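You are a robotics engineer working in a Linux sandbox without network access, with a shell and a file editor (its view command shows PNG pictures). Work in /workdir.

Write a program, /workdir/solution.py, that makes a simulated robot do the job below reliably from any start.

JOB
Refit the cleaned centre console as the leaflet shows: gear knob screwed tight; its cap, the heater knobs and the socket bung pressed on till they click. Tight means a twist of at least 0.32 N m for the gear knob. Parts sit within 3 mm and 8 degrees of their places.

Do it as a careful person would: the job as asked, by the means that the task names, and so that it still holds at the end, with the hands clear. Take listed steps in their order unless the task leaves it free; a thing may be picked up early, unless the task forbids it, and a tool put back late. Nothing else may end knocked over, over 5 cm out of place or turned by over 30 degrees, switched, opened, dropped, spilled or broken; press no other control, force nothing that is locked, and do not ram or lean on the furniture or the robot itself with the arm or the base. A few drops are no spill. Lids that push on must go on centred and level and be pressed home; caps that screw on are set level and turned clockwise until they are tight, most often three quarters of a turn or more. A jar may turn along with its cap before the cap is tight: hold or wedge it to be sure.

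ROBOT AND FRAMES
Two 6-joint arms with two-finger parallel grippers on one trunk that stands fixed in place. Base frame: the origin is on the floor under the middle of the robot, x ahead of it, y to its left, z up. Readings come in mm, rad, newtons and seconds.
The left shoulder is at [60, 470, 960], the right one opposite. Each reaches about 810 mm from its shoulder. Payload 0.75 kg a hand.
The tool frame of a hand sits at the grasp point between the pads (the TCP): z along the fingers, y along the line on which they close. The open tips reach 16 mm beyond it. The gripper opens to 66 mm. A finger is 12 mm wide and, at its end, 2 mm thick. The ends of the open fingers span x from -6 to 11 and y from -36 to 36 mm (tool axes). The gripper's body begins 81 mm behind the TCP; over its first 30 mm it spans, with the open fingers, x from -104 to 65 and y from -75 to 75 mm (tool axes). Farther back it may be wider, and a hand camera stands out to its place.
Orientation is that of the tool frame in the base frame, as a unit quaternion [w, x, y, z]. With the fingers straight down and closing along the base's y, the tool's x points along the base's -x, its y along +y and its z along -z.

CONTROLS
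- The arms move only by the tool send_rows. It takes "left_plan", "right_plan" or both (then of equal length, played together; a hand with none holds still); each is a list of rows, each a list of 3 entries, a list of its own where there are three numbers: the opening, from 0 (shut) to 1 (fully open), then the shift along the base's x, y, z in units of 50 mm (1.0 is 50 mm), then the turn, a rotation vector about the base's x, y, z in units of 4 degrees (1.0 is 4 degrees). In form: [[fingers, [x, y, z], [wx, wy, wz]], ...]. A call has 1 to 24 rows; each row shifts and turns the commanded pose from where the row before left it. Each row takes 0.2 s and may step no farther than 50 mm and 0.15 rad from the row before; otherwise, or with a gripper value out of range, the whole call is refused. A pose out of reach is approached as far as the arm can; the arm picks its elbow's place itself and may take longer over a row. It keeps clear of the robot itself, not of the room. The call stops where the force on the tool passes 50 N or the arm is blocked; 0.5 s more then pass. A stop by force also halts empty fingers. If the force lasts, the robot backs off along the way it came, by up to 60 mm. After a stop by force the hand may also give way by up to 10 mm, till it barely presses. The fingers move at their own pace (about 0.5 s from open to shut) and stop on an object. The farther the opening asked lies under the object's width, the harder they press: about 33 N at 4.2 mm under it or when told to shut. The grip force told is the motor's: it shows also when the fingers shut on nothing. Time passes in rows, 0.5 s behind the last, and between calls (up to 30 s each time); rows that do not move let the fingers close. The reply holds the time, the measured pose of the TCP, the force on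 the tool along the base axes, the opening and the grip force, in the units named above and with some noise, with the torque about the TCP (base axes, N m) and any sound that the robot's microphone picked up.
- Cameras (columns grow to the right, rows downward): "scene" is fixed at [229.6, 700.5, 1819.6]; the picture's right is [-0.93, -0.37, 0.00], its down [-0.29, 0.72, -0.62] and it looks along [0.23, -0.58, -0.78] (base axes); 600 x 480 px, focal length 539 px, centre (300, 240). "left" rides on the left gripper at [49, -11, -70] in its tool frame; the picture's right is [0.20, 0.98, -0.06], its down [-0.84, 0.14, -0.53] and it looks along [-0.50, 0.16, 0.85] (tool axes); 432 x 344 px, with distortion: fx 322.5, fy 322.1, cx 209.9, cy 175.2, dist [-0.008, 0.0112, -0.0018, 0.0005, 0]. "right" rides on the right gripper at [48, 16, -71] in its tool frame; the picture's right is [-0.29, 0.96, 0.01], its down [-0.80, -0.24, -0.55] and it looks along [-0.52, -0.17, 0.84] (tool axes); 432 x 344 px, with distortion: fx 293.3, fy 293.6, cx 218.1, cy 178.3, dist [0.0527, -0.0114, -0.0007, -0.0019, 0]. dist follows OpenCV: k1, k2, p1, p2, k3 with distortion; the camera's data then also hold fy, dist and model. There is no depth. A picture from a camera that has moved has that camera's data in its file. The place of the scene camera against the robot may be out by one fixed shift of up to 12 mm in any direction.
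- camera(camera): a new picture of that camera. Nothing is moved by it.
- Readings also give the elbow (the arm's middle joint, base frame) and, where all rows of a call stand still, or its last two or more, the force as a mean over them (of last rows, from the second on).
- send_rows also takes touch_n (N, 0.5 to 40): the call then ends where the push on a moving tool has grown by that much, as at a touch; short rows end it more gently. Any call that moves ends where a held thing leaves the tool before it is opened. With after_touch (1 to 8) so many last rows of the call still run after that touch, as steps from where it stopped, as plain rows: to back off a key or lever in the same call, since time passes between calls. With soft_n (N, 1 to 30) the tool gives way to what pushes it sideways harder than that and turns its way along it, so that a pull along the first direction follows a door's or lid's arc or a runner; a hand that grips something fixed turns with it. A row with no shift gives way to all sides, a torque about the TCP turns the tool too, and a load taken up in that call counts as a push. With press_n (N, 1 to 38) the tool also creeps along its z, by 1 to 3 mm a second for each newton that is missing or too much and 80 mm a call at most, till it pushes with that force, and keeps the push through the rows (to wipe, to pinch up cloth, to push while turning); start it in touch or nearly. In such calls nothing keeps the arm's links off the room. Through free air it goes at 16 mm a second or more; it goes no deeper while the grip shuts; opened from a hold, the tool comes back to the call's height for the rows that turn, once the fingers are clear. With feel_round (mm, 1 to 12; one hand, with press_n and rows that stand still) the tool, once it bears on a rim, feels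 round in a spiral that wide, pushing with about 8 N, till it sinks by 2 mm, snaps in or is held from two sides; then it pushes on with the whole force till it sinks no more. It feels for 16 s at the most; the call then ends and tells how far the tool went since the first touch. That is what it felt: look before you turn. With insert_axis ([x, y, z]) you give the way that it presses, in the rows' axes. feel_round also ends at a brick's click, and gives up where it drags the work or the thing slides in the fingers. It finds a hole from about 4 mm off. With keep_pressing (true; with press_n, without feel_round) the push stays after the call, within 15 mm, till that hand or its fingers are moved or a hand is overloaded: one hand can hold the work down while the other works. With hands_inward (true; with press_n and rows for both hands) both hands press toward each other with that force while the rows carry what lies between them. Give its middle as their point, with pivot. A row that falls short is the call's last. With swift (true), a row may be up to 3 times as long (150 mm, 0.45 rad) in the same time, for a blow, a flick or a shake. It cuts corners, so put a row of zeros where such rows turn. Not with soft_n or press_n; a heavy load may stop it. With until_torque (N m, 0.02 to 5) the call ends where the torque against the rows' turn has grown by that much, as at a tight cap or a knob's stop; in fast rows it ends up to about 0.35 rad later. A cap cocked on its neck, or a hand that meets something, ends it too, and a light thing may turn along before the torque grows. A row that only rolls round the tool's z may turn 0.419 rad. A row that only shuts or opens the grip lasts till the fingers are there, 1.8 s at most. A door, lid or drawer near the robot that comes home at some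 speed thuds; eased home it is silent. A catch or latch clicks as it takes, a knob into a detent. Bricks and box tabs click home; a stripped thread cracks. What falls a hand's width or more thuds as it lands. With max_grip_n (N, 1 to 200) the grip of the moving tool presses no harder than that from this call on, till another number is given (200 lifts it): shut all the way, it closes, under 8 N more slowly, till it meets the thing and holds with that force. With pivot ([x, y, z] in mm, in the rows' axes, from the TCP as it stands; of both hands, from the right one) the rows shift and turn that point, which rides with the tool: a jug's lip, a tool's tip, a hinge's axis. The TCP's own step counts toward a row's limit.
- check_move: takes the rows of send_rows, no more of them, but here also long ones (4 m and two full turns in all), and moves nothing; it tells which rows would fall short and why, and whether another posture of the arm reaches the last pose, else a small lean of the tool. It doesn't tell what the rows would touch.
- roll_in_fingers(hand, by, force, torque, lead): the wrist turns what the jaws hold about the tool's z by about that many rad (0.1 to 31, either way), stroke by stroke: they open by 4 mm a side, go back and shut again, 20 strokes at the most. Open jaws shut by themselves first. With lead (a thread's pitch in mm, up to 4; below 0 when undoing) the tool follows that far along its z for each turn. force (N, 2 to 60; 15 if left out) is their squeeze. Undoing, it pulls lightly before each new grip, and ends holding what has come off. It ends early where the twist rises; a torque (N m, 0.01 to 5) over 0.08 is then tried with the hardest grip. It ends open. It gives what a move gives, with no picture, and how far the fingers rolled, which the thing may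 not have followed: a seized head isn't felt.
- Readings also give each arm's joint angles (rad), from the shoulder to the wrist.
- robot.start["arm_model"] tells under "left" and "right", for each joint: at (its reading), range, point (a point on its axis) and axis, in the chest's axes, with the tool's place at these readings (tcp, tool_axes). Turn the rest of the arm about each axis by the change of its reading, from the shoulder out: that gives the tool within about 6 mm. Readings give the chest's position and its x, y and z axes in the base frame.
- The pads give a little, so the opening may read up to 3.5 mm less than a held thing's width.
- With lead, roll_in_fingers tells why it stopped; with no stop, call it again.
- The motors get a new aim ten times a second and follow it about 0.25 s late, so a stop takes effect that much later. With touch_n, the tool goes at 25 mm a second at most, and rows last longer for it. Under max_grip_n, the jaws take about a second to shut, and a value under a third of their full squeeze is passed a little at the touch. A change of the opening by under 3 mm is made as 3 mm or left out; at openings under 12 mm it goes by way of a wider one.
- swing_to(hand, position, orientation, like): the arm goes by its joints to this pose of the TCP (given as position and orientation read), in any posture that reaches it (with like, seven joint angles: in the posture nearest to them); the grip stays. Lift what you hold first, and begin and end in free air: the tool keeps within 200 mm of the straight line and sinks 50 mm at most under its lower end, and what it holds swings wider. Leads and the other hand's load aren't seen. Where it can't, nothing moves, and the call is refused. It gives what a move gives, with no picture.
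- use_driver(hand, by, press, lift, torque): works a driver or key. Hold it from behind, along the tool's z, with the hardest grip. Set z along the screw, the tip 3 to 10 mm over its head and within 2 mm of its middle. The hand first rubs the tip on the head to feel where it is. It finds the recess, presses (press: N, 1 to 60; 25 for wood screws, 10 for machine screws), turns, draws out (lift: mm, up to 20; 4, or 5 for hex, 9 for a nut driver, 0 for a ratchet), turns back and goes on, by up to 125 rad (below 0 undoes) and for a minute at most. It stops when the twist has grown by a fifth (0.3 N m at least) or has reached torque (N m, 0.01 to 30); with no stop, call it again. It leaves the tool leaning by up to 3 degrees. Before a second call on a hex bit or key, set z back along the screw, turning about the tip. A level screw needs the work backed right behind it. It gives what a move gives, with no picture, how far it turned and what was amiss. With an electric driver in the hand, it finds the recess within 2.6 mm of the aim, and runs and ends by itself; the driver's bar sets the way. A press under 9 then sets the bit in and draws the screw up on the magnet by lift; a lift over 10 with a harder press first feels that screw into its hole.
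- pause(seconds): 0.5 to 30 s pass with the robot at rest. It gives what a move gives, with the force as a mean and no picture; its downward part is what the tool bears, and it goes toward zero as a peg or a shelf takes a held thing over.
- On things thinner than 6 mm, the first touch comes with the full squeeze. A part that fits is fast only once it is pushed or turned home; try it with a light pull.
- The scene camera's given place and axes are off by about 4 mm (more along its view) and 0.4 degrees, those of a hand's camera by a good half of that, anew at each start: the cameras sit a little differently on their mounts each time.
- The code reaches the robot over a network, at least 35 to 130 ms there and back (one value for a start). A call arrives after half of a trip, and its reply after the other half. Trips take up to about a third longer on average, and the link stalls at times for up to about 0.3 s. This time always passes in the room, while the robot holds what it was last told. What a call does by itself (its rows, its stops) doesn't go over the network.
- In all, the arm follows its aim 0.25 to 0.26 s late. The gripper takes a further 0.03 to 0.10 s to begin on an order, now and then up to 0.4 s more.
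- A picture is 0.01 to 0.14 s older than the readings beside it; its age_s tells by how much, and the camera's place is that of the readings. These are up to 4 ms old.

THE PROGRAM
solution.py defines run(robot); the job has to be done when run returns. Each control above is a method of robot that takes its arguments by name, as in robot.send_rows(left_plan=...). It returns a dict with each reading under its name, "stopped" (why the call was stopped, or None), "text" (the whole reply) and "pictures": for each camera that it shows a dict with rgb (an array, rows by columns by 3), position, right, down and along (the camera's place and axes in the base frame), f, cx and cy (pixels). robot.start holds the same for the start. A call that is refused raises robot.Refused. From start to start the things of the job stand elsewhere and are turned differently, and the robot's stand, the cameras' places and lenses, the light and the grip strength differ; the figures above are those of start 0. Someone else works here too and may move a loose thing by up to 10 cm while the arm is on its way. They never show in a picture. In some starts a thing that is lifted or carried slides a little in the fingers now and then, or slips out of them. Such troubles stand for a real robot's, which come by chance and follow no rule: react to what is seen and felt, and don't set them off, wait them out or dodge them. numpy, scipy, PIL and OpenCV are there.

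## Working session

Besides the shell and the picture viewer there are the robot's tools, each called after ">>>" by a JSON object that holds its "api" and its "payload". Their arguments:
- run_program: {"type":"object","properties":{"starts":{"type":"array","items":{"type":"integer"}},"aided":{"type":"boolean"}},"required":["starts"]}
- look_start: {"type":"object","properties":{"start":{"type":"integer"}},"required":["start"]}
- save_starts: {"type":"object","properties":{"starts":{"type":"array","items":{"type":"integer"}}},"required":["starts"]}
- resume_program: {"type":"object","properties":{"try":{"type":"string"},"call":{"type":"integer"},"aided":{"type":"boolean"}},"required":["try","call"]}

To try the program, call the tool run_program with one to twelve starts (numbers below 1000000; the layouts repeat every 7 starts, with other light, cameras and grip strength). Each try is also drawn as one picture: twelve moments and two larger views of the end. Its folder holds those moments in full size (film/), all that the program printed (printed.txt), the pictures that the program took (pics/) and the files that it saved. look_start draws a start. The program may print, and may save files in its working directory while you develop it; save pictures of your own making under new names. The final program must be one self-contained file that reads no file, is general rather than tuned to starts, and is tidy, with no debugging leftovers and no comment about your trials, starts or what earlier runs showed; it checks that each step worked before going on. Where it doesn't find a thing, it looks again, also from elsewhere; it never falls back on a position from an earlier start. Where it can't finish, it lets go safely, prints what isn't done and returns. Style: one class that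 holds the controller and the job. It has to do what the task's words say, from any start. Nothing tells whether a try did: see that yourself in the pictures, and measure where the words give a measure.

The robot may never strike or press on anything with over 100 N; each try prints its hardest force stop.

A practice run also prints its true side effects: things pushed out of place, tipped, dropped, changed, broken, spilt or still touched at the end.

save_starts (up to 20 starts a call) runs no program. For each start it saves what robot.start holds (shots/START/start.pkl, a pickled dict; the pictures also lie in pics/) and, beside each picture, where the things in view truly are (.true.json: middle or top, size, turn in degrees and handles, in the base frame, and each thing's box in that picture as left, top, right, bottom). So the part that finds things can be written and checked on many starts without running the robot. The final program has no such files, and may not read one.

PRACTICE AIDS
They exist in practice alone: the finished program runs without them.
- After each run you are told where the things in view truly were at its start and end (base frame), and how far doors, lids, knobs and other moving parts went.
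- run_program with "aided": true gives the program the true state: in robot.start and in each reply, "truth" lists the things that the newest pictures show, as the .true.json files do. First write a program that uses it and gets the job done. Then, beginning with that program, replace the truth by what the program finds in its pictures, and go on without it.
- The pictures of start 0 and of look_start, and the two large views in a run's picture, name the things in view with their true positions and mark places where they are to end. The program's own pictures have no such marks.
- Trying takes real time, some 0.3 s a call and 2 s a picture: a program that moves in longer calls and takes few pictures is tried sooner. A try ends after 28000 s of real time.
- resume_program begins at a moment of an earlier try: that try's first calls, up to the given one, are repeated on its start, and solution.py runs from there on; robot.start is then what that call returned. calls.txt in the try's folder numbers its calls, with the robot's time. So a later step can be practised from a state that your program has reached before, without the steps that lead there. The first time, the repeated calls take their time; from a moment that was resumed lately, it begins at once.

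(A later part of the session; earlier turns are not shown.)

```bash
cd /workdir; cat src/d_things.py src/e_arm.py
```

```text
# ---------------------------------------------------------------- the console and its parts
# Sizes are nominal; one common scale is measured at run time. A part's frame is at the middle of its
# foot. The console's is at the middle of its top face, with x from the heater end to the cup end.

DARK, MID, LIGHT = 0.1, 0.5, 0.8
CONSOLE_HALF = np.array([200.0, 80.0])
CONSOLE_HEIGHT = 45.0
LEVER_X, LEVER_TOP = -35.0, 72.8
THREAD_START, THREAD_END = 68.6, 58.0
HEATER_X, SPINDLE_Y, SPINDLE_TOP = -168.0, 50.0, 11.0
SWITCH_HOLES = [(x, y) for x in (-112.0, 42.0) for y in (42.0, 0.0, -42.0)]
CUP_HOLES = [(105.0, 38.0), (105.0, -38.0)]
COIN_X = 170.0
CHAMFER = 1.25
SNUG, TIGHT, AMPLE = 0.36, 0.55, 0.75  # torques as read, which include about 0.2 N m of the wrist's friction
HARDEST_PRESS = 42
POSSIBLE, LIKELY, SURE = 0.48, 0.6, 0.75  # shares of an outline that lie on edges
COLOUR_NAMES = ("white", "red", "orange", "yellow", "green", "blue")


def make_kind(name, solids, widths, tips, sunk=0.0, entry=None, fit="loose", bite=4.0, hollow=False):
    """A kind of part.

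    widths: where it is held, across x and y (one if it can be held from any side); tips: height of the
    fingertips; sunk: how much of it its seat hides; entry: how far above its seat it first meets the console;
    fit: loose, click or screw; bite: how far behind the tips the fingers bear on it; hollow: it would squash
    in a grip, so the fingers spread inside it.
    """
    half = np.max([solid.core + solid.corners[:, 0].max() for solid in solids], axis=0)
    crown = solids[-1]
    top = crown.corners[:, 1].argmax()
    return Record(name=name, solids=solids, widths=widths, tips=tips, sunk=sunk, entry=entry or sunk, fit=fit, bite=bite,
                  hollow=hollow, half=half, height=crown.corners[top, 1], round=half[0] == half[1], shade=crown.shade[top],
                  open=crown.corners[-1, 1] < crown.corners[top, 1], face=swept(crown, crown.corners[[top]] - [2, 0])[0],
                  lookalikes=[np.eye(4)] + [turn_z(90 * DEG)] * bool(1 < half.max() / half.min() < 1.5),
                  skin=np.vstack([swept(solid, solid.corners)[:, ::2].reshape(-1, 3) for solid in solids]))


SWITCH = make_kind("switch", [
    make_solid(10.9, 12.9, (0, CHAMFER, DARK), (0.1, CHAMFER, DARK), (0.1, 14.3, DARK), (0, 14.5, DARK)),
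    make_solid(9, 11, (0, 14.5, MID), (1.6, 14.5, MID), (2, 15.2, MID), (2, 24.1, MID), (1.73, 25.1, MID), (1, 25.83, MID),
               (0.05, 26.1, MID), (0, 26.1, MID))],
    widths=(22, 26), tips=16, sunk=14)
BUNG = make_kind("socket bung", [
    make_solid(0, 0, (0, 0, MID), (9.1, 0, MID), (10, 0.9, MID), (10, 15.1, DARK), (12.3, 15.1, DARK), (12.3, 27.7, DARK),
               (10, 30, DARK), (7.6, 30, MID), (4.9, 30, DARK), (0, 30, DARK))],
    widths=(24,), tips=18, sunk=15.4, fit="click")
HEATER_KNOB = make_kind("heater knob", [
    make_solid(0, 0, (0, 0, DARK), (15.6, 0, DARK), (16.8, 1.2, DARK), (17.1, 14.6, LIGHT), (17.1, 18.2, DARK), (14.7, 20, DARK),
               (0, 20, DARK))],
    widths=(34,), tips=5, entry=SPINDLE_TOP, fit="click")
COIN_HOLDER = make_kind("coin holder", [
    make_solid(11.1, 43.5, (0, 0, 0.3), (3.4, 0, 0.3), (5.8, 3.2, 0.3), (5.8, 28.3, 0.3), (5.1, 29, 0.45), (3.4, 29, 0.3),
               (3.4, 4.2, 0.3), (3, 3.4, 0.3), (2.2, 3, 0.3), (0, 3, 0.3))],
    widths=(34, 100), tips=18, sunk=16)
CUP_LINER = make_kind("cup liner", [
    make_solid(0, 0, (0, 0, DARK), (27.4, 0, DARK), (29, 1.6, DARK), (29, 44.2, LIGHT), (29, 47.3, DARK), (27.8, 47.4, DARK),
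               (26.1, 47.4, DARK), (26.1, 7.4, DARK), (25.6, 6.4, DARK), (24.6, 5.9, DARK), (0, 5.9, DARK))],
    widths=(52,), tips=37, sunk=36, bite=10, hollow=True)
GAITER = make_kind("gaiter", [
    make_solid(39, 35, (0, 0, MID), (2.7, 0, MID), (2.7, 8.4, LIGHT), (0, 8.4, LIGHT)),
    make_solid(0, 0, (0, 8.4, DARK), (34.8, 8.4, DARK), (29.2, 18.5, DARK), (20.5, 32, DARK), (12.8, 40.5, DARK),
               (12.8, 54, DARK), (5.6, 54, DARK), (5.6, 10, DARK), (0, 10, DARK))],
    widths=(25.6,), tips=42, sunk=6, entry=LEVER_TOP + 6)
COLLAR = make_kind("collar", [
    make_solid(0, 0, (5.3, 0, MID), (13.9, 0, MID), (15, 1.1, MID), (15, 9.5, LIGHT), (5.3, 9.5, DARK), (5.3, 0, DARK))],
    widths=(30,), tips=1.5, entry=LEVER_TOP - 48)
GEAR_KNOB = make_kind("gear knob", [
    make_solid(0, 0, (0, 0, DARK), (12.4, 0, DARK), (12.8, 0.4, DARK), (12.8, 8.6, DARK), (19.6, 18.3, DARK), (21.9, 25.5, DARK),
               (22, 35.7, DARK), (20.7, 39.3, DARK), (16.1, 46, DARK), (11.3, 46, DARK), (11.3, 39.3, DARK), (0, 39.3, DARK))],
    widths=(44,), tips=16, entry=LEVER_TOP - THREAD_START, fit="screw", bite=13)
KNOB_CAP = make_kind("knob cap", [
    make_solid(0, 0, (0, 0, MID), (7.1, 0, MID), (10, 2.9, MID), (10, 5.5, MID), (15, 5.5, MID), (15.5, 6, MID),
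               (15.5, 13.4, LIGHT), (14.1, 15.1, LIGHT), (0, 15.1, LIGHT))],
    widths=(31,), tips=8, sunk=6, fit="click")
KINDS = (SWITCH, BUNG, HEATER_KNOB, COIN_HOLDER, CUP_LINER, GAITER, COLLAR, GEAR_KNOB, KNOB_CAP)

# The leaflet's steps in their order, each with its parts and their seats on the console.
STEPS = ([(SWITCH, x, y, -SWITCH.sunk) for x, y in SWITCH_HOLES[:3]],
         [(SWITCH, x, y, -SWITCH.sunk) for x, y in SWITCH_HOLES[3:]],
         [(BUNG, HEATER_X, 0, -BUNG.sunk)] + [(HEATER_KNOB, HEATER_X, y, 0) for y in (SPINDLE_Y, -SPINDLE_Y)],
         [(CUP_LINER, x, y, -CUP_LINER.sunk) for x, y in CUP_HOLES] + [(COIN_HOLDER, COIN_X, 0, -COIN_HOLDER.sunk)],
         [(GAITER, LEVER_X, 0, -GAITER.sunk)],
         [(COLLAR, LEVER_X, 0, GAITER.height - GAITER.sunk)],
         [(GEAR_KNOB, LEVER_X, 0, THREAD_END)],
         [(KNOB_CAP, LEVER_X, 0, THREAD_END + GEAR_KNOB.height - KNOB_CAP.sunk)])

HOLE_EDGES = np.vstack([circle(HEATER_X, 0, 0, 10.3, 24, bright=-1), oblong(COIN_X, 0, 0, 17.75, 50.65, 1.5, 4, bright=-1),
                        oblong(LEVER_X, 0, 0, 43.1, 39.1, 1.5, 4, bright=-1, weight=0.5)]
                       + [oblong(x, y, 0, 11.55, 13.55, 1.5, 3, bright=-1) for x, y in SWITCH_HOLES]
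                       + [circle(x, y, 0, 29.35, 48, bright=-1) for x, y in CUP_HOLES])
RIM_EDGES = oblong(0, 0, 0, *CONSOLE_HALF, 14, 5, weight=0.5)
DOT_EDGES = np.vstack([circle(HEATER_X + 21 * np.cos(angle), y + 21 * np.sin(angle), 0.2, 1.2, 4, weight=0.7)
                       for y in (-SPINDLE_Y, SPINDLE_Y) for angle in np.linspace(-25, 205, 8) * DEG])


def console_outline(eye):
    """The edges of the empty console that show from the eye."""
    holes, rim = HOLE_EDGES.copy(), RIM_EDGES.copy()
    near_side = slant(holes, eye)[:, None] > 1
    holes[:, :3] += CHAMFER * np.where(near_side, outward(holes), -UP)
    rim[:, 6] = slant(rim, eye) > 0.1
    rows = [holes, rim, DOT_EDGES, rod_sides(LEVER_X, 0, 10, 70, 5, eye, weight=0.5)]
    for y in (-SPINDLE_Y, SPINDLE_Y):
        rows += [rod_sides(HEATER_X, y, 3, 10, 3.2, eye, weight=0.5), circle(HEATER_X, y, SPINDLE_TOP, 2.8, 10, bright=1, weight=0.5)]
    return np.vstack(rows)


def rigid(edges):
    return lambda eye: edges


def doubt_of(kind, covariance):
    """The covariance of a part's pose; the yaw of a round one cannot be seen and is left alone."""
    keep = np.array([1, 1, 1, 1, 1, not kind.round])
    return covariance * np.outer(keep, keep)


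def scaled(outline, scale):
    return lambda eye: outline(eye / scale) * [scale, scale, scale, 1, 1, 1, 1, 1]


def part_outline(kind, scale, seated=False):
    def outline(eye):
        edges = solids_outline(kind.solids, eye)
        return edges[edges[:, 2] > kind.sunk + 0.4] if seated else edges
    return scaled(outline, scale)


# The leaflet is a board on a stand. Its frame is at the middle of its lower edge, with y up the sheet.
LEAFLET_HALF, LEAFLET_HEIGHT = 216.5, 311.0
LEAFLET_SLOPE = as_pose([0, 0, 0, 60 * DEG, 0, 0])
PLAN_MIDDLE, PLAN_SCALE = np.array([126.8, 43.6]), 0.36
PLAN_SWITCHES = PLAN_MIDDLE + PLAN_SCALE * np.array(SWITCH_HOLES)
PLAN_RIM = oblong(*PLAN_MIDDLE, 0, *PLAN_SCALE * CONSOLE_HALF, 5, 4, bright=-1)
PLAN_EDGES = np.vstack([PLAN_RIM] + [oblong(x, y, 0, 3.9, 4.6, 1, bright=1, weight=0.5) for x, y in PLAN_SWITCHES])
LEAFLET_EDGES = np.vstack([PLAN_RIM, oblong(0, LEAFLET_HEIGHT / 2, 0, LEAFLET_HALF, LEAFLET_HEIGHT / 2, 0, 14, bright=1),
                           polygon([(-103, 42), (32, 10), (42, 59), (-94, 85)], 5, bright=-1),
                           polygon([(-208, 217), (-119, 198), (-113, 229), (-202, 246)], 5, bright=-1)])


# ---------------------------------------------------------------- the arms

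SHOULDERS = {"left": np.array([60.0, 470.0, 960.0]), "right": np.array([60.0, -470.0, 960.0])}
BENCH_MIDDLE = np.array([530.0, 0.0, 740.0])  # only where the first search is centred
ELBOW_AHEAD, UPPER_ARM, FOREARM, HAND = 60.0, 300.0, 300.0, 199.8
LOWEST_ANGLES = np.array([-2.0, -1.2, 0.56, -1.6, 0.1, -2.9])
HIGHEST_ANGLES = np.array([2.0, 1.21, 2.7, 1.6, 2.1, 2.9])
JOINT_PLAY = np.array([4.5, 13.5, 7.5, 2.8, 2.5, 4.2]) / 1000
JOINT_STIFFNESS = np.array([300, 300, 300, 80, 80, 80]) * 1000.0
ARM_WEIGHTS = (14.3, 4.9, 2.2)
FULL_GAP = 66.0
LEANS = np.r_[0:44:4, 44:57:2] * DEG


def arm_frames(hand, angles):
    """The poses of elbow, wrist and tool at these joint angles: waist, shoulder, elbow, forearm roll, wrist pitch and roll."""
    elbow = shift(*SHOULDERS[hand]) @ turn_z(angles[0]) @ turn_y(angles[1]) @ shift(ELBOW_AHEAD, 0, UPPER_ARM) @ turn_y(angles[2])
    wrist = elbow @ shift(z=FOREARM) @ turn_z(angles[3]) @ turn_y(angles[4]) @ turn_z(angles[5])
    return elbow, wrist, wrist @ shift(z=HAND)


def arm_pose(hand, angles):
    return arm_frames(hand, angles)[2]


def joint_give(angles, weights):
    """How far each joint gives under weights (N) that hang at the elbow, the wrist and the tool."""
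    energy = [np.array(arm_frames("left", angles + 1e-4 * step))[:, 2, 3] @ weights for step in np.eye(7, 6)]
    return (energy[6] - energy[:6]) / 1e-4 / JOINT_STIFFNESS


def arm_angles(hand, pose):
    """The joint angles for a pose of the tool; out of reach, those of the stretched arm."""
    wrist = pose[:3, 3] - HAND * pose[:3, 2] - SHOULDERS[hand]
    upper, crank = np.hypot(ELBOW_AHEAD, UPPER_ARM), np.arctan2(ELBOW_AHEAD, UPPER_ARM)
    bend = np.arccos(np.clip((wrist @ wrist - upper ** 2 - FOREARM ** 2) / (2 * upper * FOREARM), -1, 1))
    waist = np.arctan2(wrist[1], wrist[0])
    shoulder = (np.arctan2(norm(wrist[:2]), wrist[2]) - crank
                - np.arctan2(FOREARM * np.sin(bend), upper + FOREARM * np.cos(bend)))
    m = (turn_z(waist) @ turn_y(shoulder + bend + crank)).T @ pose
    return np.array([waist, shoulder, bend + crank, np.arctan2(m[1, 2], m[0, 2]), np.arccos(np.clip(m[2, 2], -1, 1)),
                     np.arctan2(m[2, 1], -m[2, 0])])


def true_pose(hand, angles, errors):
    """Where the tool truly is at read angles; errors: six of the joints, then a shift of the arm's base."""
    return shift(*errors[6:9]) @ arm_pose(hand, angles + errors[:6])


def leaning_tool(point, heading, lean):
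    """The tool at a point, fingers down but leaning so that they point towards the heading; they close level."""
    return shift(*point) @ turn_z(heading) @ turn_y(-lean) @ FINGERS_DOWN


def bearing(hand, point):
    return np.arctan2(point[1] - SHOULDERS[hand][1], point[0] - SHOULDERS[hand][0])


def rows_between(first, second, opening):
    """Rows of allowed length that take the commanded pose from the first to the second."""
    travel = second[:3, 3] - first[:3, 3]
    turn = first[:3, :3] @ as_step(inverse(first) @ second)[3:]
    count = int(max(norm(travel) / 48, norm(turn) / 0.145)) + 1
    return [[float(opening), (travel / (50 * count)).tolist(), (turn / (4 * DEG * count)).tolist()]] * count


def gripper_balls(gap):
    """Balls (middle and radius, in the tool's frame) that stand for the fingers, the camera and the gripper's body."""
    back = np.array([0, 4, 9, 15, 22, 30, 40, 52, 66, 82.0])
    fingers = [np.column_stack([x, side * (gap / 2 + y), 16 - back, 0 * back]) for side in (-1, 1)
               for x in (-1.8 - 0.36 * back, np.minimum(8.1 + 0.21 * back, 26)) for y in (0.1 * back, 2 + 0.44 * back)]
    camera = [(x, y, -73, 10) for x in (40, 55) for y in (-24, -8, 8, 24)]
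    body = [(x, y, z, 12) for x in np.linspace(-93, 54, 10) for y in np.linspace(-64, 64, 9) for z in (-92, -112, -132)
            if z == -92 or x in (-93, 54) or abs(y) == 64]
    return np.vstack(fingers + [camera, body])


def block(pose, half, top, corner=0.0):
    """An upright obstacle: a rounded rectangle up to a height."""
    return np.array([*pose[:2, 3], yaw_of(pose), half[0] - corner, half[1] - corner, corner, top])


def block_distances(blocks, points):
    """How far each point is from the nearest block."""
    x, y, yaw, half_x, half_y, corner, top = np.array(blocks).T[:, :, None]
    dx, dy = points[:, 0] - x, points[:, 1] - y
    along = np.abs(dx * np.cos(yaw) + dy * np.sin(yaw)) - half_x
    across = np.abs(dy * np.cos(yaw) - dx * np.sin(yaw)) - half_y
    aside = np.hypot(np.maximum(along, 0), np.maximum(across, 0)) + np.minimum(np.maximum(along, across), 0) - corner
    above = points[:, 2] - top
    return (np.hypot(np.maximum(aside, 0), np.maximum(above, 0)) + np.minimum(np.maximum(aside, above), 0)).min(0)


# ---------------------------------------------------------------- self-calibration
# The estimate holds, for each arm, nine errors (see true_pose) and six of its camera's mount, then
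# the console's x, y, z and yaw and the scale of all things.

ARM_ERRORS = {"left": slice(0, 9), "right": slice(15, 24)}
MOUNT_ERRORS = {"left": slice(9, 15), "right": slice(24, 30)}
ARM_DOUBT = [0.8 * DEG, 0.45 * DEG, 0.45 * DEG, 3 * DEG, 2 * DEG, 3.5 * DEG, 5, 5, 4, 2.5, 2.5, 2.5] + [0.25 * DEG] * 3
FIRST_DOUBT = np.array(2 * ARM_DOUBT + [25, 25, 25, 3 * DEG, 0.06])
SLIDING = np.diag([0] * 30 + [1, 1, 0, 1 / 150, 0]) ** 2


def console_pose(estimate):
    return shift(*estimate[30:33]) @ turn_z(estimate[33])


def foreseen(sighting, estimate):
    """The pose in which a hand's camera should see its fingers or the console, at the size it was sought."""
    camera = as_pose(estimate[MOUNT_ERRORS[sighting.hand]]) @ sighting.mount
    if sighting.angles is None:
        return inverse(camera)
    pose = inverse(true_pose(sighting.hand, sighting.angles, estimate[ARM_ERRORS[sighting.hand]]) @ camera) @ console_pose(estimate)
    pose[:3, 3] *= sighting.scale / estimate[34]
    return pose


def linearised(sighting, estimate):
    """How far a sighting is from what is foreseen, and how the latter follows the estimate."""
    back = inverse(foreseen(sighting, estimate))
    jacobian = np.zeros((6, len(estimate)))
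    for index in np.r_[ARM_ERRORS[sighting.hand], MOUNT_ERRORS[sighting.hand], 30:35]:
        nudged = estimate.copy()
        nudged[index] += 1e-5
        jacobian[:, index] = as_step(back @ foreseen(sighting, nudged)) / 1e-5
    return as_step(back @ sighting.pose), jacobian


def updated(estimate, doubt, sighting, about):
    """One step of a Kalman filter, linearised about a given estimate."""
    miss, jacobian = linearised(sighting, about)
    doubt = doubt + SLIDING * sighting.slide ** 2
    gain = np.linalg.solve(jacobian @ doubt @ jacobian.T + sighting.noise, jacobian @ doubt).T
    keep = np.eye(len(estimate)) - gain @ jacobian
    return estimate + gain @ (miss - jacobian @ (estimate - about)), keep @ doubt @ keep.T + gain @ sighting.noise @ gain.T
```

```bash
cd /workdir; cat src/n_survey.py; cat dev/dbg.py dev/rep.py dev/sm.py
```

```text
    # ------------------------------------------------------------ finding things

    def viewpoint(self, hand, point, distance, turn=0, lean=-15):
        """A pose from which a hand's camera looks at a point, as steeply as the arm's reach allows."""
        balls, blocks, eye = gripper_balls(FULL_GAP), self.obstacles() + [self.bench(40)], self.mount(hand)[:3, 3]
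        for extra, lean in itertools.product((0, 60, 150, 300), range(lean, 46, 3)):
            pose = leaning_tool((0, 0, 0), bearing(hand, point) + turn * DEG, lean * DEG)
            pose[:3, 3] = point - carry(pose, eye + unit([20, 0, 0] - eye) * (distance + extra))
            if self.reaches(hand, pose) and self.room(pose, balls, blocks) > 20:
                return pose
        return None

    def look_at(self, hand, point, distance, **how):
        pose = self.viewpoint(hand, point, distance, **how)
        if pose is not None:
            self.travel(hand, pose)
        return self.look(hand)

    def overviews(self, first):
        """The given view and then, one by one, views of the bench's middle from both hands."""
        yield first
        for y, (hand, shoulder) in itertools.product((0.4, 0.1), SHOULDERS.items()):
            self.travel(hand, leaning_tool((340, y * shoulder[1], 1070), -np.sign(shoulder[1]) * 1.7 * y, 5 * DEG))
            yield self.look(hand)

    def find_console(self, first):
        """Sets the first estimate of the console's place and of the scale."""
        places = grid(BENCH_MIDDLE + CONSOLE_HEIGHT * UP, (180, 300), 7)
        for view in self.overviews(first):
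            for yaw in (-90, 90):
                fits = []
                for size in (0.94, 1.0, 1.06):
                    outline, rests = scaled(console_outline, size), [turn_z((yaw + turn) * DEG) for turn in range(-44, 45, 4)]
                    fits += [(fit_edges(view, outline, inverse(view.pose) @ pose, spread(40, 40, 40, 1, 1, 3), (8, 5, 3, 2)), size)
                             for pose in best_places([view], outline, rests, places, 3, 2)]
                fit, size = max(fits, key=lambda item: item[0].count * item[0].support)
                if fit.support > 0.62 and fit.seen > 0.4:
                    pose, gain = settled(view, view.pose @ fit.pose @ shift(z=-CONSOLE_HEIGHT * size), BENCH_MIDDLE[2])
                    self.first_estimate[30:] = *pose[:3, 3] + CONSOLE_HEIGHT * size * gain * UP, yaw_of(pose), size * gain
                    self.estimate = self.first_estimate.copy()
                    return
        raise RuntimeError("the console was not found")

    def calibrate(self, hand):
        """Looks at the console from several postures, which tells how the arm's readings are off."""
        end = min((-1, 1), key=lambda side: norm(self.on_console(100 * side)[:3, 3] - SHOULDERS[hand]))
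        count = 0
        for x, distance, turn, lean, gap in ((130, 230, 0, 0, 66), (150, 150, 50, 0, 44), (150, 150, -50, 0, 66),
                                             (90, 230, 0, 25, 34), (110, 200, 25, 10, 66), (110, 200, -25, 10, 66)):
            self.arms[hand].gap = gap
            point = self.on_console(end * x)[:3, 3]
            count += self.sight_console(self.look_at(hand, point, distance if count else 280, turn=turn, lean=lean))
            if count == 4:
                break
        self.arms[hand].gap = FULL_GAP
        if count < 3:
            raise RuntimeError(f"the {hand} hand's camera could not measure the console")

    def place_scene_camera(self, view):
        """Corrects the scene camera's pose so that it sees the console where the hands measured it."""
        fit = best_fit(view, scaled(console_outline, self.scale), [inverse(view.pose) @ self.on_console()],
                       spread(30, 30, 20, 0.5, 0.5, 0.7), 40)
        if fit.support > 0.6:
            view.pose = self.on_console() @ inverse(fit.pose)

    def find_leaflet(self, first):
        """The leaflet's pose and scale; from then on the hands keep clear of it."""
        places = grid(self.on_console(0, 0, -CONSOLE_HEIGHT)[:3, 3] + [250, 0, 0], (230, 330), 7)
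        rests = [turn_z(yaw * DEG) @ LEAFLET_SLOPE for yaw in range(-134, -45, 4)]
        for view in self.overviews(first):
            fit = max((fit_edges(view, rigid(LEAFLET_EDGES), inverse(view.pose) @ pose, spread(30, 30, 30, 1.5, 3, 2), (8, 6, 4, 2))
                       for pose in best_places([view], rigid(LEAFLET_EDGES), rests, places, 3, 4)), key=lambda f: f.count)
            if fit.support > 0.6 and fit.seen > 0.4:
                pose, size = settled(view, view.pose @ fit.pose, self.table)
                for up in range(0, int(LEAFLET_HEIGHT * size), 25):
                    foot = shift(*carry(pose, (0, up, 0))) @ turn_z(yaw_of(pose))
                    self.fixtures.append(block(foot @ shift(y=30), (LEAFLET_HALF * size + 3, 30), foot[2, 3] + 20))
                self.screens.append(carry(pose, LEAFLET_EDGES[:, :3] * size))
                return pose, size
        raise RuntimeError("the leaflet was not found")

    def nearer_hands(self, point):
        return sorted(self.arms, key=lambda hand: norm(point - SHOULDERS[hand]))

    def read_leaflet(self, leaflet, size):
        """The colours that the leaflet's view from above shows in the switch holes."""
        middle = shift(*PLAN_MIDDLE * size)
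        point, doubt = (leaflet @ middle)[:3, 3], adjoint(middle) @ spread(15, 15, 15, 2, 2, 2) @ adjoint(middle).T
        faces = size * np.array([oblong(x, y, 0, 2.9, 3.5, 0, 1)[:, :3] for x, y in PLAN_SWITCHES])
        for hand, (distance, turn) in itertools.product(self.nearer_hands(point), ((170, 0), (220, -15), (280, 15))):
            view = self.look_at(hand, point, distance, turn=turn, lean=21)
            poses = [inverse(view.pose) @ leaflet @ shift(z=depth) for depth in (0, -10, 10, -20, 20)]
            fit = best_fit(view, scaled(rigid(PLAN_EDGES), size), poses, doubt, 60, 4)
            pixels = project(view, carry(fit.pose, faces))
            if fit.support > 0.65 and usable(view, pixels).all():
                return np.median(sample(view.rgb, pixels), axis=1)
        raise RuntimeError("the leaflet could not be read")

    def bench_places(self, pitch):
        """Points of the bench round the console where nothing is known to stand."""
        places = carry(self.on_console(z=-CONSOLE_HEIGHT), grid((0, 40, 0), (560, 300), pitch))
        reach = np.min([norm((places - shoulder)[:, :2], axis=1) for shoulder in SHOULDERS.values()], axis=0)
        return places[(reach < 790) & (places[:, 0] > 220) & (block_distances(self.obstacles(), places + UP) > 8 + pitch / 2)]

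    def scan(self, hand, point, distance=300, **how):
        """A look at the bench round a point, without the console and the leaflet; notes where it shows bare bench."""
        view = self.look_at(hand, point, distance, **how)
        view.range = 560
        body = RIM_EDGES[:, :3] * self.scale
        for screen in self.screens + [carry(self.on_console(), np.vstack([body, body - CONSOLE_HEIGHT * self.scale * UP]))]:
            blot(view, view.free, carry(inverse(view.pose), screen), 2)
        red, green, blue = np.moveaxis(view.soft / self.grey(hand), 2, 0)
        places, bare = self.bench_places(10), (green > 0.5) & (green > 0.88 * np.maximum(red, blue))
        self.ground = np.vstack([self.ground, places[margins(view, places, [bare])[0] > 10]])
        return view

    def rate(self, views, kind, pose):
        """A thing of some kind near a pose: where exactly it stands, its colour and how well it fits the views."""
        outline, doubt = part_outline(kind, self.scale), doubt_of(kind, spread(4, 4, 1.5, 0.3, 0.3, 8))
        thing, fits = Record(kind=kind, pose=pose, colour=np.zeros(3), score=0), []
        for view in views:
            poses = [inverse(view.pose) @ pose @ turn_z(turn * DEG) for turn in ([0] if kind.round else (0, -5, 5))]
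            if usable(view, project(view, poses[0][:3, 3])) and norm(poses[0][:3, 3]) < view.range:
                fits.append((view, best_fit(view, outline, poses, doubt, 6, 1, reaches=(4, 2))))
        weights = np.array([fit.seen * (fit.seen > 0.5) * (300 / norm(fit.pose[:3, 3])) ** 2 for _, fit in fits])
        supports = weights * [fit.support for _, fit in fits]
        if supports.any():
            view, fit = fits[supports.argmax()]
            thing.pose, thing.score = upright(view.pose @ fit.pose), supports.sum() / (weights.sum() + 0.08)
            thing.colour = np.average([self.colour(view, kind, fit.pose) for view, fit in fits], axis=0, weights=supports)
        return thing

    def candidates(self, views, kind, places, count):
        """The likeliest things of one kind among some places."""
        rests = [turn_z(yaw_of(self.on_console()) + turn * DEG) for turn in ([0] if kind.round else np.arange(-82.5, 90, 15))]
        poses = best_places(views, part_outline(kind, self.scale), rests, places, 2, count)
        return [self.rate(views, kind, pose @ turn) for pose in poses for turn in kind.lookalikes]

    def share(self, parts, things):
        """Pairs of a part and a thing that may be it, each at a spot of its own, such that they match best in all."""
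        things, spots = sorted(things, key=lambda thing: -thing.score), {}
        for thing in things:
            spots.setdefault(next(n for n, other in enumerate(things) if self.overlap(thing, other)), []).append(thing)
        choices = [[next((thing for thing in spot if thing.kind is part.kind and self.looks_like(part, thing.colour)
                          and not self.clashes(part, thing.pose)), Record(score=0)) for spot in spots.values()] for part in parts]
        gains = np.array([[max(thing.score - POSSIBLE, 0) for thing in row] for row in choices])
        return [(parts[row], choices[row][column]) for row, column in zip(*linear_sum_assignment(-gains)) if gains[row, column]]

    def identify(self, views):
        """Finds lost parts in some views, with a closer look at those in doubt."""
        bench, lost, things = self.bench_places(3.5), [part for part in self.parts if part.lost], []
        bench = bench[depth_inside(self.ground, bench) > -5]
        for kind in KINDS:
            count = sum(part.kind is kind for part in lost)
            places = bench[busy(views, bench + kind.height * UP, kind.half.max() + 6)] if count else []
            if len(places):
                things += self.candidates(views, kind, places, 2 * count + 5)
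        checked = []
        while doubtful := [thing for _, thing in self.share(lost, things) if thing.score < SURE and id(thing) not in checked]:
            point = doubtful[0].pose[:3, 3]
            views = views + [self.scan(self.nearer_hands(point)[0], point, 200)]
            for thing in [thing for thing in things if self.overlap(thing, doubtful[0])]:
                vars(thing).update(vars(self.rate(views, thing.kind, thing.pose)))
                checked.append(id(thing))
        for part, thing in self.share(lost, [thing for thing in things if thing.score > LIKELY]):
            part.pose, part.lost = thing.pose, False
            part.colour = thing.colour if part.colour is None else part.colour

    def search_bench(self):
        """Looks over the whole bench round the console, then again from other sides, till no part is missing."""
        for turn in (0, 30, -30):
            views = []
            for hand in self.arms:
                unseen = np.array([place for place in self.bench_places(35) if self.nearer_hands(place)[0] == hand])
                while len(unseen):
                    distances = norm(unseen[:, None] - unseen, axis=2)
                    best = np.maximum(120 - distances, 0).sum(1).argmax()
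                    views.append(self.scan(hand, unseen[best], turn=turn))
                    unseen = unseen[(margins(views[-1], unseen + 15 * UP, [True])[0] < 15) & (distances[best] > 60)]
            self.identify(views)
            if not any(part.lost for part in self.parts):
                return

    def search(self, part):
        """Looks for a part that is not where it was: near by at first, then everywhere."""
        point, views = np.array([*part.pose[:2, 3], self.table]), []
        hand = self.nearer_hands(point)[0]
        for offsets in ([(0, 0)], [(0, 70), (70, 0), (0, -70), (-70, 0)]):
            views += [self.scan(hand, point + (x, y, 0)) for x, y in offsets]
            self.identify(views)
            if not part.lost:
                return
        self.search_bench()
        if part.lost:
            raise RuntimeError(f"the {part.name} was not found")

    def survey(self):
        """Calibrates the arms, finds all parts and reads where the switches go."""
        for hand in self.arms:
            self.park(hand)
        overview = make_view(self.robot.camera(camera="scene")["pictures"]["scene"])
        self.find_console(overview)
        for hand in self.arms:
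            self.calibrate(hand)
        self.place_scene_camera(overview)
        wanted = self.read_leaflet(*self.find_leaflet(overview))
        self.parts = [Record(step=step, name=kind.name, kind=kind, seat=seat, pose=self.on_console(), colour=None, lost=True,
                             fitted=False) for step, parts in enumerate(STEPS) for kind, *seat in parts]
        self.search_bench()
        switches = self.parts[:len(wanted)]
        if any(switch.lost for switch in switches):
            raise RuntimeError("not all switches were found")
        for name, hole, index in zip(COLOUR_NAMES, colour_order(wanted), colour_order([switch.colour for switch in switches])):
            self.parts[hole] = switches[index]
            switches[index].name, switches[index].seat[:2] = name + " switch", SWITCH_HOLES[hole]
import pickle, time, traceback, sys
np.set_printoptions(precision=1, suppress=True, linewidth=200)
TRACE = []
def say(*a): TRACE.append(' '.join(str(x) for x in a))
class Tap:
    """records all calls for replay"""
    def __init__(s, robot): s.r = robot; s.start = robot.start; s.Refused = robot.Refused; s.log = [('start', {}, robot.start)]
    def __getattr__(s, name):
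        def call(**kw):
            assert len(s.log) < 2400
            rep = getattr(s.r, name)(**kw); s.log.append((name, kw, rep))
            if name != 'camera' and (rep['stopped'] or rep.get('heard')): say('      !', len(s.log) - 1, str(rep['stopped']).replace('stopped in row', '').replace('the force on the tool passed its limit at', 'F')[:60], rep.get('heard'))
            return rep
        return call
def overlay(view, fits, name, scale=1.5):
    im = np.ascontiguousarray(cv2.resize((255 * (view.rgb / 255) ** .7).astype('u1'), None, fx=scale, fy=scale, interpolation=cv2.INTER_CUBIC))
    for f in fits:
        if not f.count: continue
        for u, c in zip(project(view, carry(f.pose, f.edges[:, :3])), f.on_edge):
            cv2.circle(im, tuple(np.int32(((u + .5) * scale - .5) * 16).tolist()), 16, (0, 255, 0) if c > .5 else (255, 0, 0), -1, 16, 4)
    cv2.imwrite(name + '.jpg', im[::-1, ::-1, ::-1])
def st6(T): return as_step(T) / [1, 1, 1, DEG, DEG, DEG]
STATES = {}; FITS = []
def keep(J): STATES[len(J.robot.log) - 1] = pickle.dumps({k: v for k, v in vars(J).items() if k not in ('robot', 'readings')} | {'readings': {k: v for k, v in J.readings.items() if k != 'pictures'}})
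def restore(J, folder, n):
    vars(J).update(pickle.loads(pickle.load(open(f'/workdir/runs/{folder}/states.pkl', 'rb'))[n]))
    for p in J.parts: p.kind = [k for k in KINDS if k.name == p.kind.name][0]
_fe = fit_edges
def fit_edges(view, *a, **k):
    f = _fe(view, *a, **k); FITS.append((view, f)); del FITS[:-12]; return f
def hook(name):
    def deco(fn):
        orig = getattr(ConsoleFitter, name); setattr(ConsoleFitter, name, lambda J, *a, **k: fn(J, lambda: orig(J, *a, **k), *a, **k))
    return deco
N = lambda J: len(J.robot.log) - 1
def truth_of(J, part, pose, frame=None):
    T = [t for n, k, r in J.robot.log[-1:] for t in r.get('truth', []) if t['name'] == {'gaiter': 'gear gaiter', 'collar': 'gaiter collar'}.get(part.name, part.name)]
    C = [t for n, k, r in J.robot.log for t in r.get('truth', []) if t['name'] == 'centre console']
    if not T or not C: return ''
    t = min(T, key=lambda t: norm(t['centre'] - pose[:3, 3])); c = C[-1]
    W = J.on_console() @ inverse(shift(*c['centre'][:2], c['foot_top_z'][0] + 45 * c['size'][0] / 400) @ turn_z(c['yaw'] * DEG))
    return 'TRUE-est %s tilt %s' % ((carry(W, t['centre']) - carry(pose, UP * part.kind.height * J.scale / 2)) @ (np.eye(3) if frame is None else (pose @ frame)[:3, :3]), t['tilt'])
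def shown(J, tag):
    if not FITS: return ''
    v, f = max(FITS, key=lambda vf: vf[1].support); overlay(v, [f], 'o%04d%s' % (N(J), tag)); return ' '.join('%.2f' % f.support for v, f in FITS[-6:]) + ' seen %.2f' % f.seen
@hook('survey')
def _(J, go):
    t = time.time(); go(); say('survey', N(J), J.estimate[30:33], 'k %.3f' % J.scale, '%.0fs' % (time.time() - t))
    for p in J.parts: say('  ', p.name, p.lost, p.pose[:3, 3], '%.0f' % (yaw_of(p.pose) / DEG), None if p.colour is None else (p.colour * 100).astype(int))
@hook('candidates')
def _(J, go, views, kind, places, count):
    r = list(go()); say('    cand', len(views), kind.name, len(places), ' '.join('%.2f' % t.score for t in sorted(r, key=lambda t: -t.score)[:count // 2 - 1])); return r
@hook('fit_part')
def _(J, go, part): keep(J); say('PART', part.name, N(J), 'clock', J.readings['clock']); return go()
@hook('screw')
def _(J, go, *a): keep(J); say('  screw', N(J)); return go()
@hook('search')
def _(J, go, part):
    keep(J); say('  SEARCH', N(J), part.pose[:3, 3]); go(); say('  found', N(J), part.pose[:3, 3], 'tilt %.0f' % (lean_of(part.pose) / DEG))
@hook('route')
def _(J, go, part):
    t = time.time(); m = go()
    if not m.hand: say('NOTE noroute'); return m
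    say('  route', N(J), m.hand, 'lean %.0f cost %.1f' % (m.grip.lean / DEG, m.cost), 'entry %.1f' % m.entry, m.end[:3, 3], '%.1fs' % (time.time() - t)); return m
@hook('measure')
def _(J, go, view, part, *a, **k):
    keep(J); FITS.clear(); b = part.pose; r = go(); say('    measure', N(J), r, st6(inverse(b) @ part.pose), shown(J, 'm'), truth_of(J, part, part.pose)); return r
@hook('check_hold')
def _(J, go, h):
    keep(J); FITS.clear(); arm = J.arms[h]; b = arm.hold; r = go(); c = arm.grip.contact
    say('    hold', N(J), bool(r), st6(inverse(b @ c) @ arm.hold @ c), shown(J, 'h'), 'gap %.1f/%.1f' % (J.gap(h), arm.grip.held), truth_of(J, arm.part, J.tool(h) @ arm.hold)); return r
@hook('sight_console')
def _(J, go, view):
    FITS.clear(); b = inverse(J.on_console()) @ J.tool(view.hand); r = go(); f = max((f for v, f in FITS), key=lambda f: f.count)
    say('    console', N(J), r, (inverse(J.on_console()) @ J.tool(view.hand) - b)[:3, 3], 'sup %.2f n %d' % (f.support, f.count), 'SLID' * bool(r and J.sightings[-1].slide > 1)); FITS.clear(); return r
@hook('inspect')
def _(J, go, h, part):
    keep(J); r = go(); say('    inspect', N(J), '%.1f' % r, (inverse(J.on_console(*part.seat)) @ part.pose)[:3, 3], 'lean %.0f' % (lean_of(part.pose) / DEG), shown(J, 'i'), truth_of(J, part, part.pose)); return r
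@hook('creep')
def _(J, go, h, goal, way, point=(0, 0, 12), **k):
    n = N(J); r = go(); a, s = J.miss(h, goal, way, point); say('    creep', N(J), r, N(J) - n, '%.1f' % a, s); return r
@hook('sink')
def _(J, go, h, goal, point, *a, **k):
    n = N(J); r = go(); a, s = J.miss(h, goal, -UP, point); say('    sink', N(J), N(J) - n, 'left %.1f' % a, s[:2], np.round(J.readings[h + '_force'])); return r
@hook('insert')
def _(J, go, h, goal, entry):
    a = J.arms[h]; e = truth_of(J, a.part, J.tool(h) @ a.hold, a.grip.contact) if J.robot.log[-1][0] == 'camera' else ''
    if entry and e: say('    BIAS', a.part.kind.name, h, '%.0f' % (a.grip.lean / DEG), e)
    r = go(); say('    insert', N(J), 'left %.1f' % r); return r
@hook('press_home')
def _(J, go, h, *a): z = J.tool(h)[2, 3]; r = go(); say('    press', N(J), 'dz %.1f' % (J.tool(h)[2, 3] - z), np.round(J.readings[h + '_force'])); return r
@hook('stroke')
def _(J, go, h, knob, *a):
    keep(J); b = J.tool(h); n = N(J); r = go()
    say('    turn', N(J), '%.0f' % (yaw_of(J.tool(h) @ inverse(b)) / DEG), (inverse(J.on_console(LEVER_X)) @ knob.pose)[:3, 3] / J.scale, np.round(J.readings[h + '_force']), [int(100 * e[2][h + '_ft_torque'][2]) for e in J.robot.log[n + 1:]], J.gap(h)); return r
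def main(J, robot): J.refit()
def run(robot):
    robot = Tap(robot); fresh = 'left' in robot.start['pictures'] and 'right' in robot.start['pictures']
    J = ConsoleFitter(robot) if fresh else object.__new__(ConsoleFitter); J.robot = robot; t = time.time()
    try: main(J, robot)
    except Exception: traceback.print_exc(file=sys.stdout)
    print('real %.0fs' % (time.time() - t))
    pickle.dump(robot.log, open('log.pkl', 'wb')); pickle.dump(STATES, open('states.pkl', 'wb')); open('trace.txt', 'w').write('\n'.join(TRACE) + '\n')
"""helpers to go through a recorded try offline"""
import sys,pickle,time,glob
sys.path[:0]=['/workdir','/workdir/dev']
from solution import *
import solution as S
from mont import mont
from lib import draw, gn
class Replay:
    def __init__(s,folder):
        s.folder=folder; s.log=pickle.load(open(f'/workdir/runs/{folder}/log.pkl','rb')); s.states=pickle.load(open(f'/workdir/runs/{folder}/states.pkl','rb'))
        s.trace=open(f'/workdir/runs/{folder}/trace.txt').read().split('\n')
    def at(s,n,after=False):
        """the controller as kept last before (or first after) call n, with the readings of call n"""
        J=object.__new__(ConsoleFitter); ks=sorted(s.states)
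        k=min([k for k in ks if k>=n] or ks[-1:]) if after else max([k for k in ks if k<=n] or ks[:1])
        vars(J).update(pickle.loads(s.states[k]))
        for p in J.parts: p.kind=[k for k in KINDS if k.name==p.kind.name][0]
        for _,_,r in s.log[max(0,n-8):n+1]: J.readings.update(r)
        J.robot=Record(log=s.log[:n+1],camera=lambda camera: s.log[n][2]); return J
    def view(s,n,after=False):
        J=s.at(n,after); return J,J.look(s.log[n][1]['camera'])
class Player:
    def __init__(s,log,n): s.all=log; s.log=log[:n+1]
    def __getattr__(s,name):
        def call(**kw):
            e=s.all[len(s.log)]; assert e[0]==name,(len(s.log),e[0],name); s.log.append(e); return e[2]
        return call
def steps(f,a,b,h,name=None):
    R=f if isinstance(f,Replay) else Replay(f); J=R.at(a)
    for n in range(a,b+1):
        k,kw,r=R.log[n]; J.readings.update(r)
        if k=='camera':
            print(n,'cam',[(np.round(t['centre'],1).tolist(),t['tilt']) for t in r.get('truth',[]) if t['name']==name]); continue
        p=kw.get(h+'_plan')
        if p: print(n,len(p),'%.0f'%(66*p[-1][0]),np.sum([x[1] for x in p],0)*50,carry(J.tool(h),[3,0,12]),np.round(r[h+'_force']),r[h+'_finger_gap'],r.get('heard',''))
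def joints(R,a,b,h):
    """command less reading less sag, in mrad, for each call from a kept state on"""
    J=R.at(a); C=J.arms[h].command.copy(); last=J.angles(h)
    for n in range(a+1,b+1):
        k,kw,r=R.log[n]; J.readings.update(r); p=kw.get(h+'_plan')
        if not p: continue
        for x in p: C[:3,3]+=np.array(x[1])*50; C[:3,:3]=Rotation.from_rotvec(np.array(x[2])*4*DEG).as_matrix()@C[:3,:3]
        q=J.angles(h); print(n,len(p),'dq',np.round((q-last)*1000).astype(int),'err',np.round((arm_angles(h,C)-q+joint_give(q,ARM_WEIGHTS))*1000).astype(int),carry(J.tool(h),[3,0,3]).round(1),np.round(r[h+'_force']).astype(int),r[h+'_finger_gap']); last=q
"""one line per part from a trace"""
import sys,re
_print=print
def print(*a):
    l=' '.join(a).replace(' c! s',' s')
    plain=re.fullmatch(r'[a-z ]+\d+:( [LR]\d+/[\d.]+(\(rest\))? m[7-9]\d+ h(100|[7-9]\d) h(100|[7-9]\d)( c[23])?( s-?\d+){1,3})+( snap P\d+)?( c[23])? i-?[01]\.\d\((100|[7-9]\d)\)',l)
    plain=plain or re.fullmatch(r'cup liner \d+: \S+ m[7-9]\d h[7-9]\d h[6-9]\d( s\d+)+ P\d+ i-?0.\d\([89]\d\)',l) or 'survey' in l
    if not plain or '-a' in sys.argv: _print(l)
for f in [a for a in sys.argv[1:] if a!='-a']:
    print('==',f); line=''
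    for l in open(f'/workdir/runs/{f}/trace.txt'):
        w=l.split()
        if not w: continue
        sup=[float(x) for x in re.findall(r'(?<= )[01]\.\d\d(?= )',l.split('seen')[0])] or [0]
        tilt=re.search(r'tilt (\d+)',l); tilt='/t'+tilt[1] if tilt and int(tilt[1])>3 else ''
        if w[0]=='survey': line+=' '+l.strip()
        if w[0]=='PART': print(line); line=' '.join(w[1:-2])+':'
        if w[0]=='route': line+=' %s%s/%s%s'%(w[2][0].upper(),w[4],w[6],'' if float(w[8]) else '(rest)')
        if w[0]=='measure' and 'screw' not in line: line+=' m%02d'%(100*max(sup))+('!'+w[1] if w[2]!='True' else '')+tilt
        if w[0]=='measure' and 'screw' in line and w[2]!='True': line+=' m!'+w[1]
        if w[0]=='hold':
            v=[float(x) for x in l.split('[')[1].split(']')[0].split()]; big=max(map(abs,v))
            line+=' h%02d'%(100*max(sup))+('~%.0f'%big if big>2 else '')+('!'+w[1] if w[2]!='True' else '')+tilt
        if w[0]=='console':
            v=[float(x) for x in l.split('[')[1].split(']')[0].split()]; d=sum(x*x for x in v)**.5
            line+=(' c!' if w[2]!='True' else ' c%.0f'%d if d>1.5 else '')
        if w[0]=='creep' and w[2]!='True': line+=' creep!'+w[1]
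        if w[0]=='sink': line+=' s%.0f'%float(w[4])
        if w[0]=='press': line+=' P'+l.split()[-1].strip('.]')
        if w[0]=='inspect': line+=' i%s(%02d)'%(w[2],100*max(sup))+('@'+w[1] if float(w[2])>2.5 else '')+tilt
        if w[0]=='SEARCH': line+=' SEARCH'+w[1]
        if w[0]=='screw': line+=' screw'+w[1]+' '
        if w[0]=='turn': line+='.'
        if w[0]=='NOTE': line+=' '+' '.join(w[1:])
        if w[0]=='!': line+=' snap' if l.strip().endswith('None snap') else ' <'+' '.join(w[1:])[:90].replace('stopped in row','').replace(' hand)',')')+'>'
    print(line)
```

```bash
cd /workdir; ls runs | grep 028; f=$(cd runs; ls -d 028_*26*); grep -n "PART gear knob" runs/$f/trace.txt; awk '/PART gear knob/{p=1} p' runs/$f/trace.txt | head -50 | cut -c1-220
```

```text
028_start23
028_start24
028_start25
028_start26
028_start27
028_start28
028_start29
028_start30
028_start31
028_start32
028_start33
028_start34
265:PART gear knob 762 clock 1017.7
PART gear knob 762 clock 1017.7
  route 762 right lean 24 cost 1.4 entry 4.1 [497.1   9.6 858.5] 0.1s
    measure 765 False [0. 0. 0. 0. 0. 0.] 0.12 0.10 0.10 seen 1.00 TRUE-est [71.8 61.7  0.8] tilt 2
  SEARCH 765 [ 662.7 -298.   748.1]
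    cand 1 gear knob 3195 0.74 0.26
  found 769 [ 734.1 -236.6  745.9] tilt 0
  route 769 right lean 40 cost 3.2 entry 4.1 [497.1   9.6 858.5] 0.1s
    measure 771 True [-0.5 -0.9  0.2 -0.1  0.1  0. ] 0.80 0.80 0.79 seen 1.00 TRUE-est [ 1.2 -0.2  1.8] tilt 0
    creep 779 True 7 -0.3 [-0.  0. -0.]
    hold 782 True [ 0.2 -0.1  0.5 -0.   0.   0. ] 0.68 0.73 0.72 seen 0.77 gap 41.0/41.7 TRUE-est [ 1.9 -0.3  1.9] tilt 0
    hold 785 True [ 0.2 -0.  -0.1  0.   0.1 -0. ] 0.86 0.88 0.86 seen 0.79 gap 41.0/41.7 TRUE-est [ 0.5 -0.  -0.4] tilt 0
    console 785 False [0. 0. 0.] sup 1.00 n 7 
    console 789 True [-0. -0. -0.] sup 0.85 n 233 
    creep 792 True 3 1.1 [0.7 0.2 0. ]
    sink 795 3 left -2.1 [-0.4  0.1] [-6. -8.  4.]
    insert 795 left -2.1
  screw 795
    turn 797 -25 [-0.5  0.2 66.1] [ -9. -15.   5.] [11, 16] 41.0
    measure 801 True [ 4.2  3.5  3.2  0.1 -0.1  0. ] 0.32 0.27 0.87 seen 1.00 TRUE-est [-4.9 -4.  -3.5] tilt 0
    creep 801 True 0 -5.5 [-3.8 -7.1  0. ]
    turn 802 0 [-4.8  3.8 69.5] [0. 2. 0.] [] 39.6
    measure 806 True [-0.8 -1.4 -2.4 -0.   0.  -0. ] 0.86 0.86 0.86 seen 1.00 TRUE-est [-3.6 -3.2 -1.1] tilt 0
    creep 806 True 0 -4.6 [-4.2 -2.8  0. ]
    turn 807 0 [-3.4  3.  67. ] [ 0.  2. -1.] [] 39.8
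    measure 811 False [0. 0. 0. 0. 0. 0.] 0.21 0.21 0.16 seen 1.00 TRUE-est [-3.6 -3.2 -1.1] tilt 0
    creep 812 True 1 -14.9 [-3.9 -3.4  0. ]
    turn 813 0 [-6.2 -0.3 67. ] [-1. -0.  1.] [] 37.3
    measure 817 True [ 2.2 -3.4 -4.1 -0.2  0.3 -0. ] 0.84 0.55 0.20 seen 1.00 TRUE-est [-2.8 -2.7  3. ] tilt 0
    creep 817 True 0 -8.8 [-5.9 -2.7  0. ]
    turn 818 0 [-4.2  0.5 62.8] [-3. -4.  1.] [] 37.7
    measure 822 True [ 0.4 -0.7  4.  -0.   0.1  0. ] 0.50 0.87 0.50 seen 1.00 TRUE-est [-1.6 -3.3 -1. ] tilt 0
    creep 822 True 0 -21.1 [-5.6 -3.3  0. ]
    turn 823 0 [-2.5  2.  66.9] [-0. -1.  4.] [] 39.8
    measure 827 True [1.2 1.1 0.4 0.  0.  0. ] 0.86 0.86 0.86 seen 1.00 TRUE-est [-3.8 -3.5 -1.4] tilt 0
    creep 837 True 10 -7.5 [0.8 0.3 0. ]
    turn 838 0 [-4.4  2.4 67.3] [-13. -14.  -1.] [] 38.8
    measure 842 True [-4.   0.8 -3.7 -0.1  0.1  0. ] 0.85 0.85 0.42 seen 1.00 TRUE-est [ 1.9 -5.1  2.4] tilt 0
    creep 844 True 2 -11.8 [ 0.7 -3.6  0. ]
    turn 845 0 [-4.4 -0.9 63.5] [-13. -13.  -4.] [] 36.6
    measure 849 True [-0.4  1.1  1.9 -0.   0.1 -0. ] 0.85 0.85 0.85 seen 1.00 TRUE-est [ 1.1 -5.5  0.5] tilt 0
    creep 850 True 1 -7.0 [-1.1 -3.   0. ]
    turn 851 0 [-5.9 -1.7 65.4] [-10. -10.  -2.] [] 37.7
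    measure 855 False [0. 0. 0. 0. 0. 0.] 0.27 0.16 0.19 seen 1.00 TRUE-est [ 1.5 -5.8  0.5] tilt 0
    creep 855 True 0 -7.8 [-3.7 -6.1  0. ]
    turn 856 0 [-5.  -0.6 65.4] [-6. -7. -0.] [] 38.2
    measure 860 False [0. 0. 0. 0. 0. 0.] 0.15 0.14 0.16 seen 1.00 TRUE-est [ 0.5 -4.8  0.5] tilt 0
    creep 860 True 0 -6.4 [-3.4 -5.2  0. ]
    turn 861 0 [-3.3  1.3 65.4] [2. 2. 0.] [] 41.0
    measure 865 True [-0.1 -0.4  0.9 -0.   0.1 -0. ] 0.85 0.85 0.85 seen 1.00 TRUE-est [-1.3 -2.7 -0.4] tilt 0
    creep 869 True 4 -8.6 [-3.6  1.6  0. ]
```

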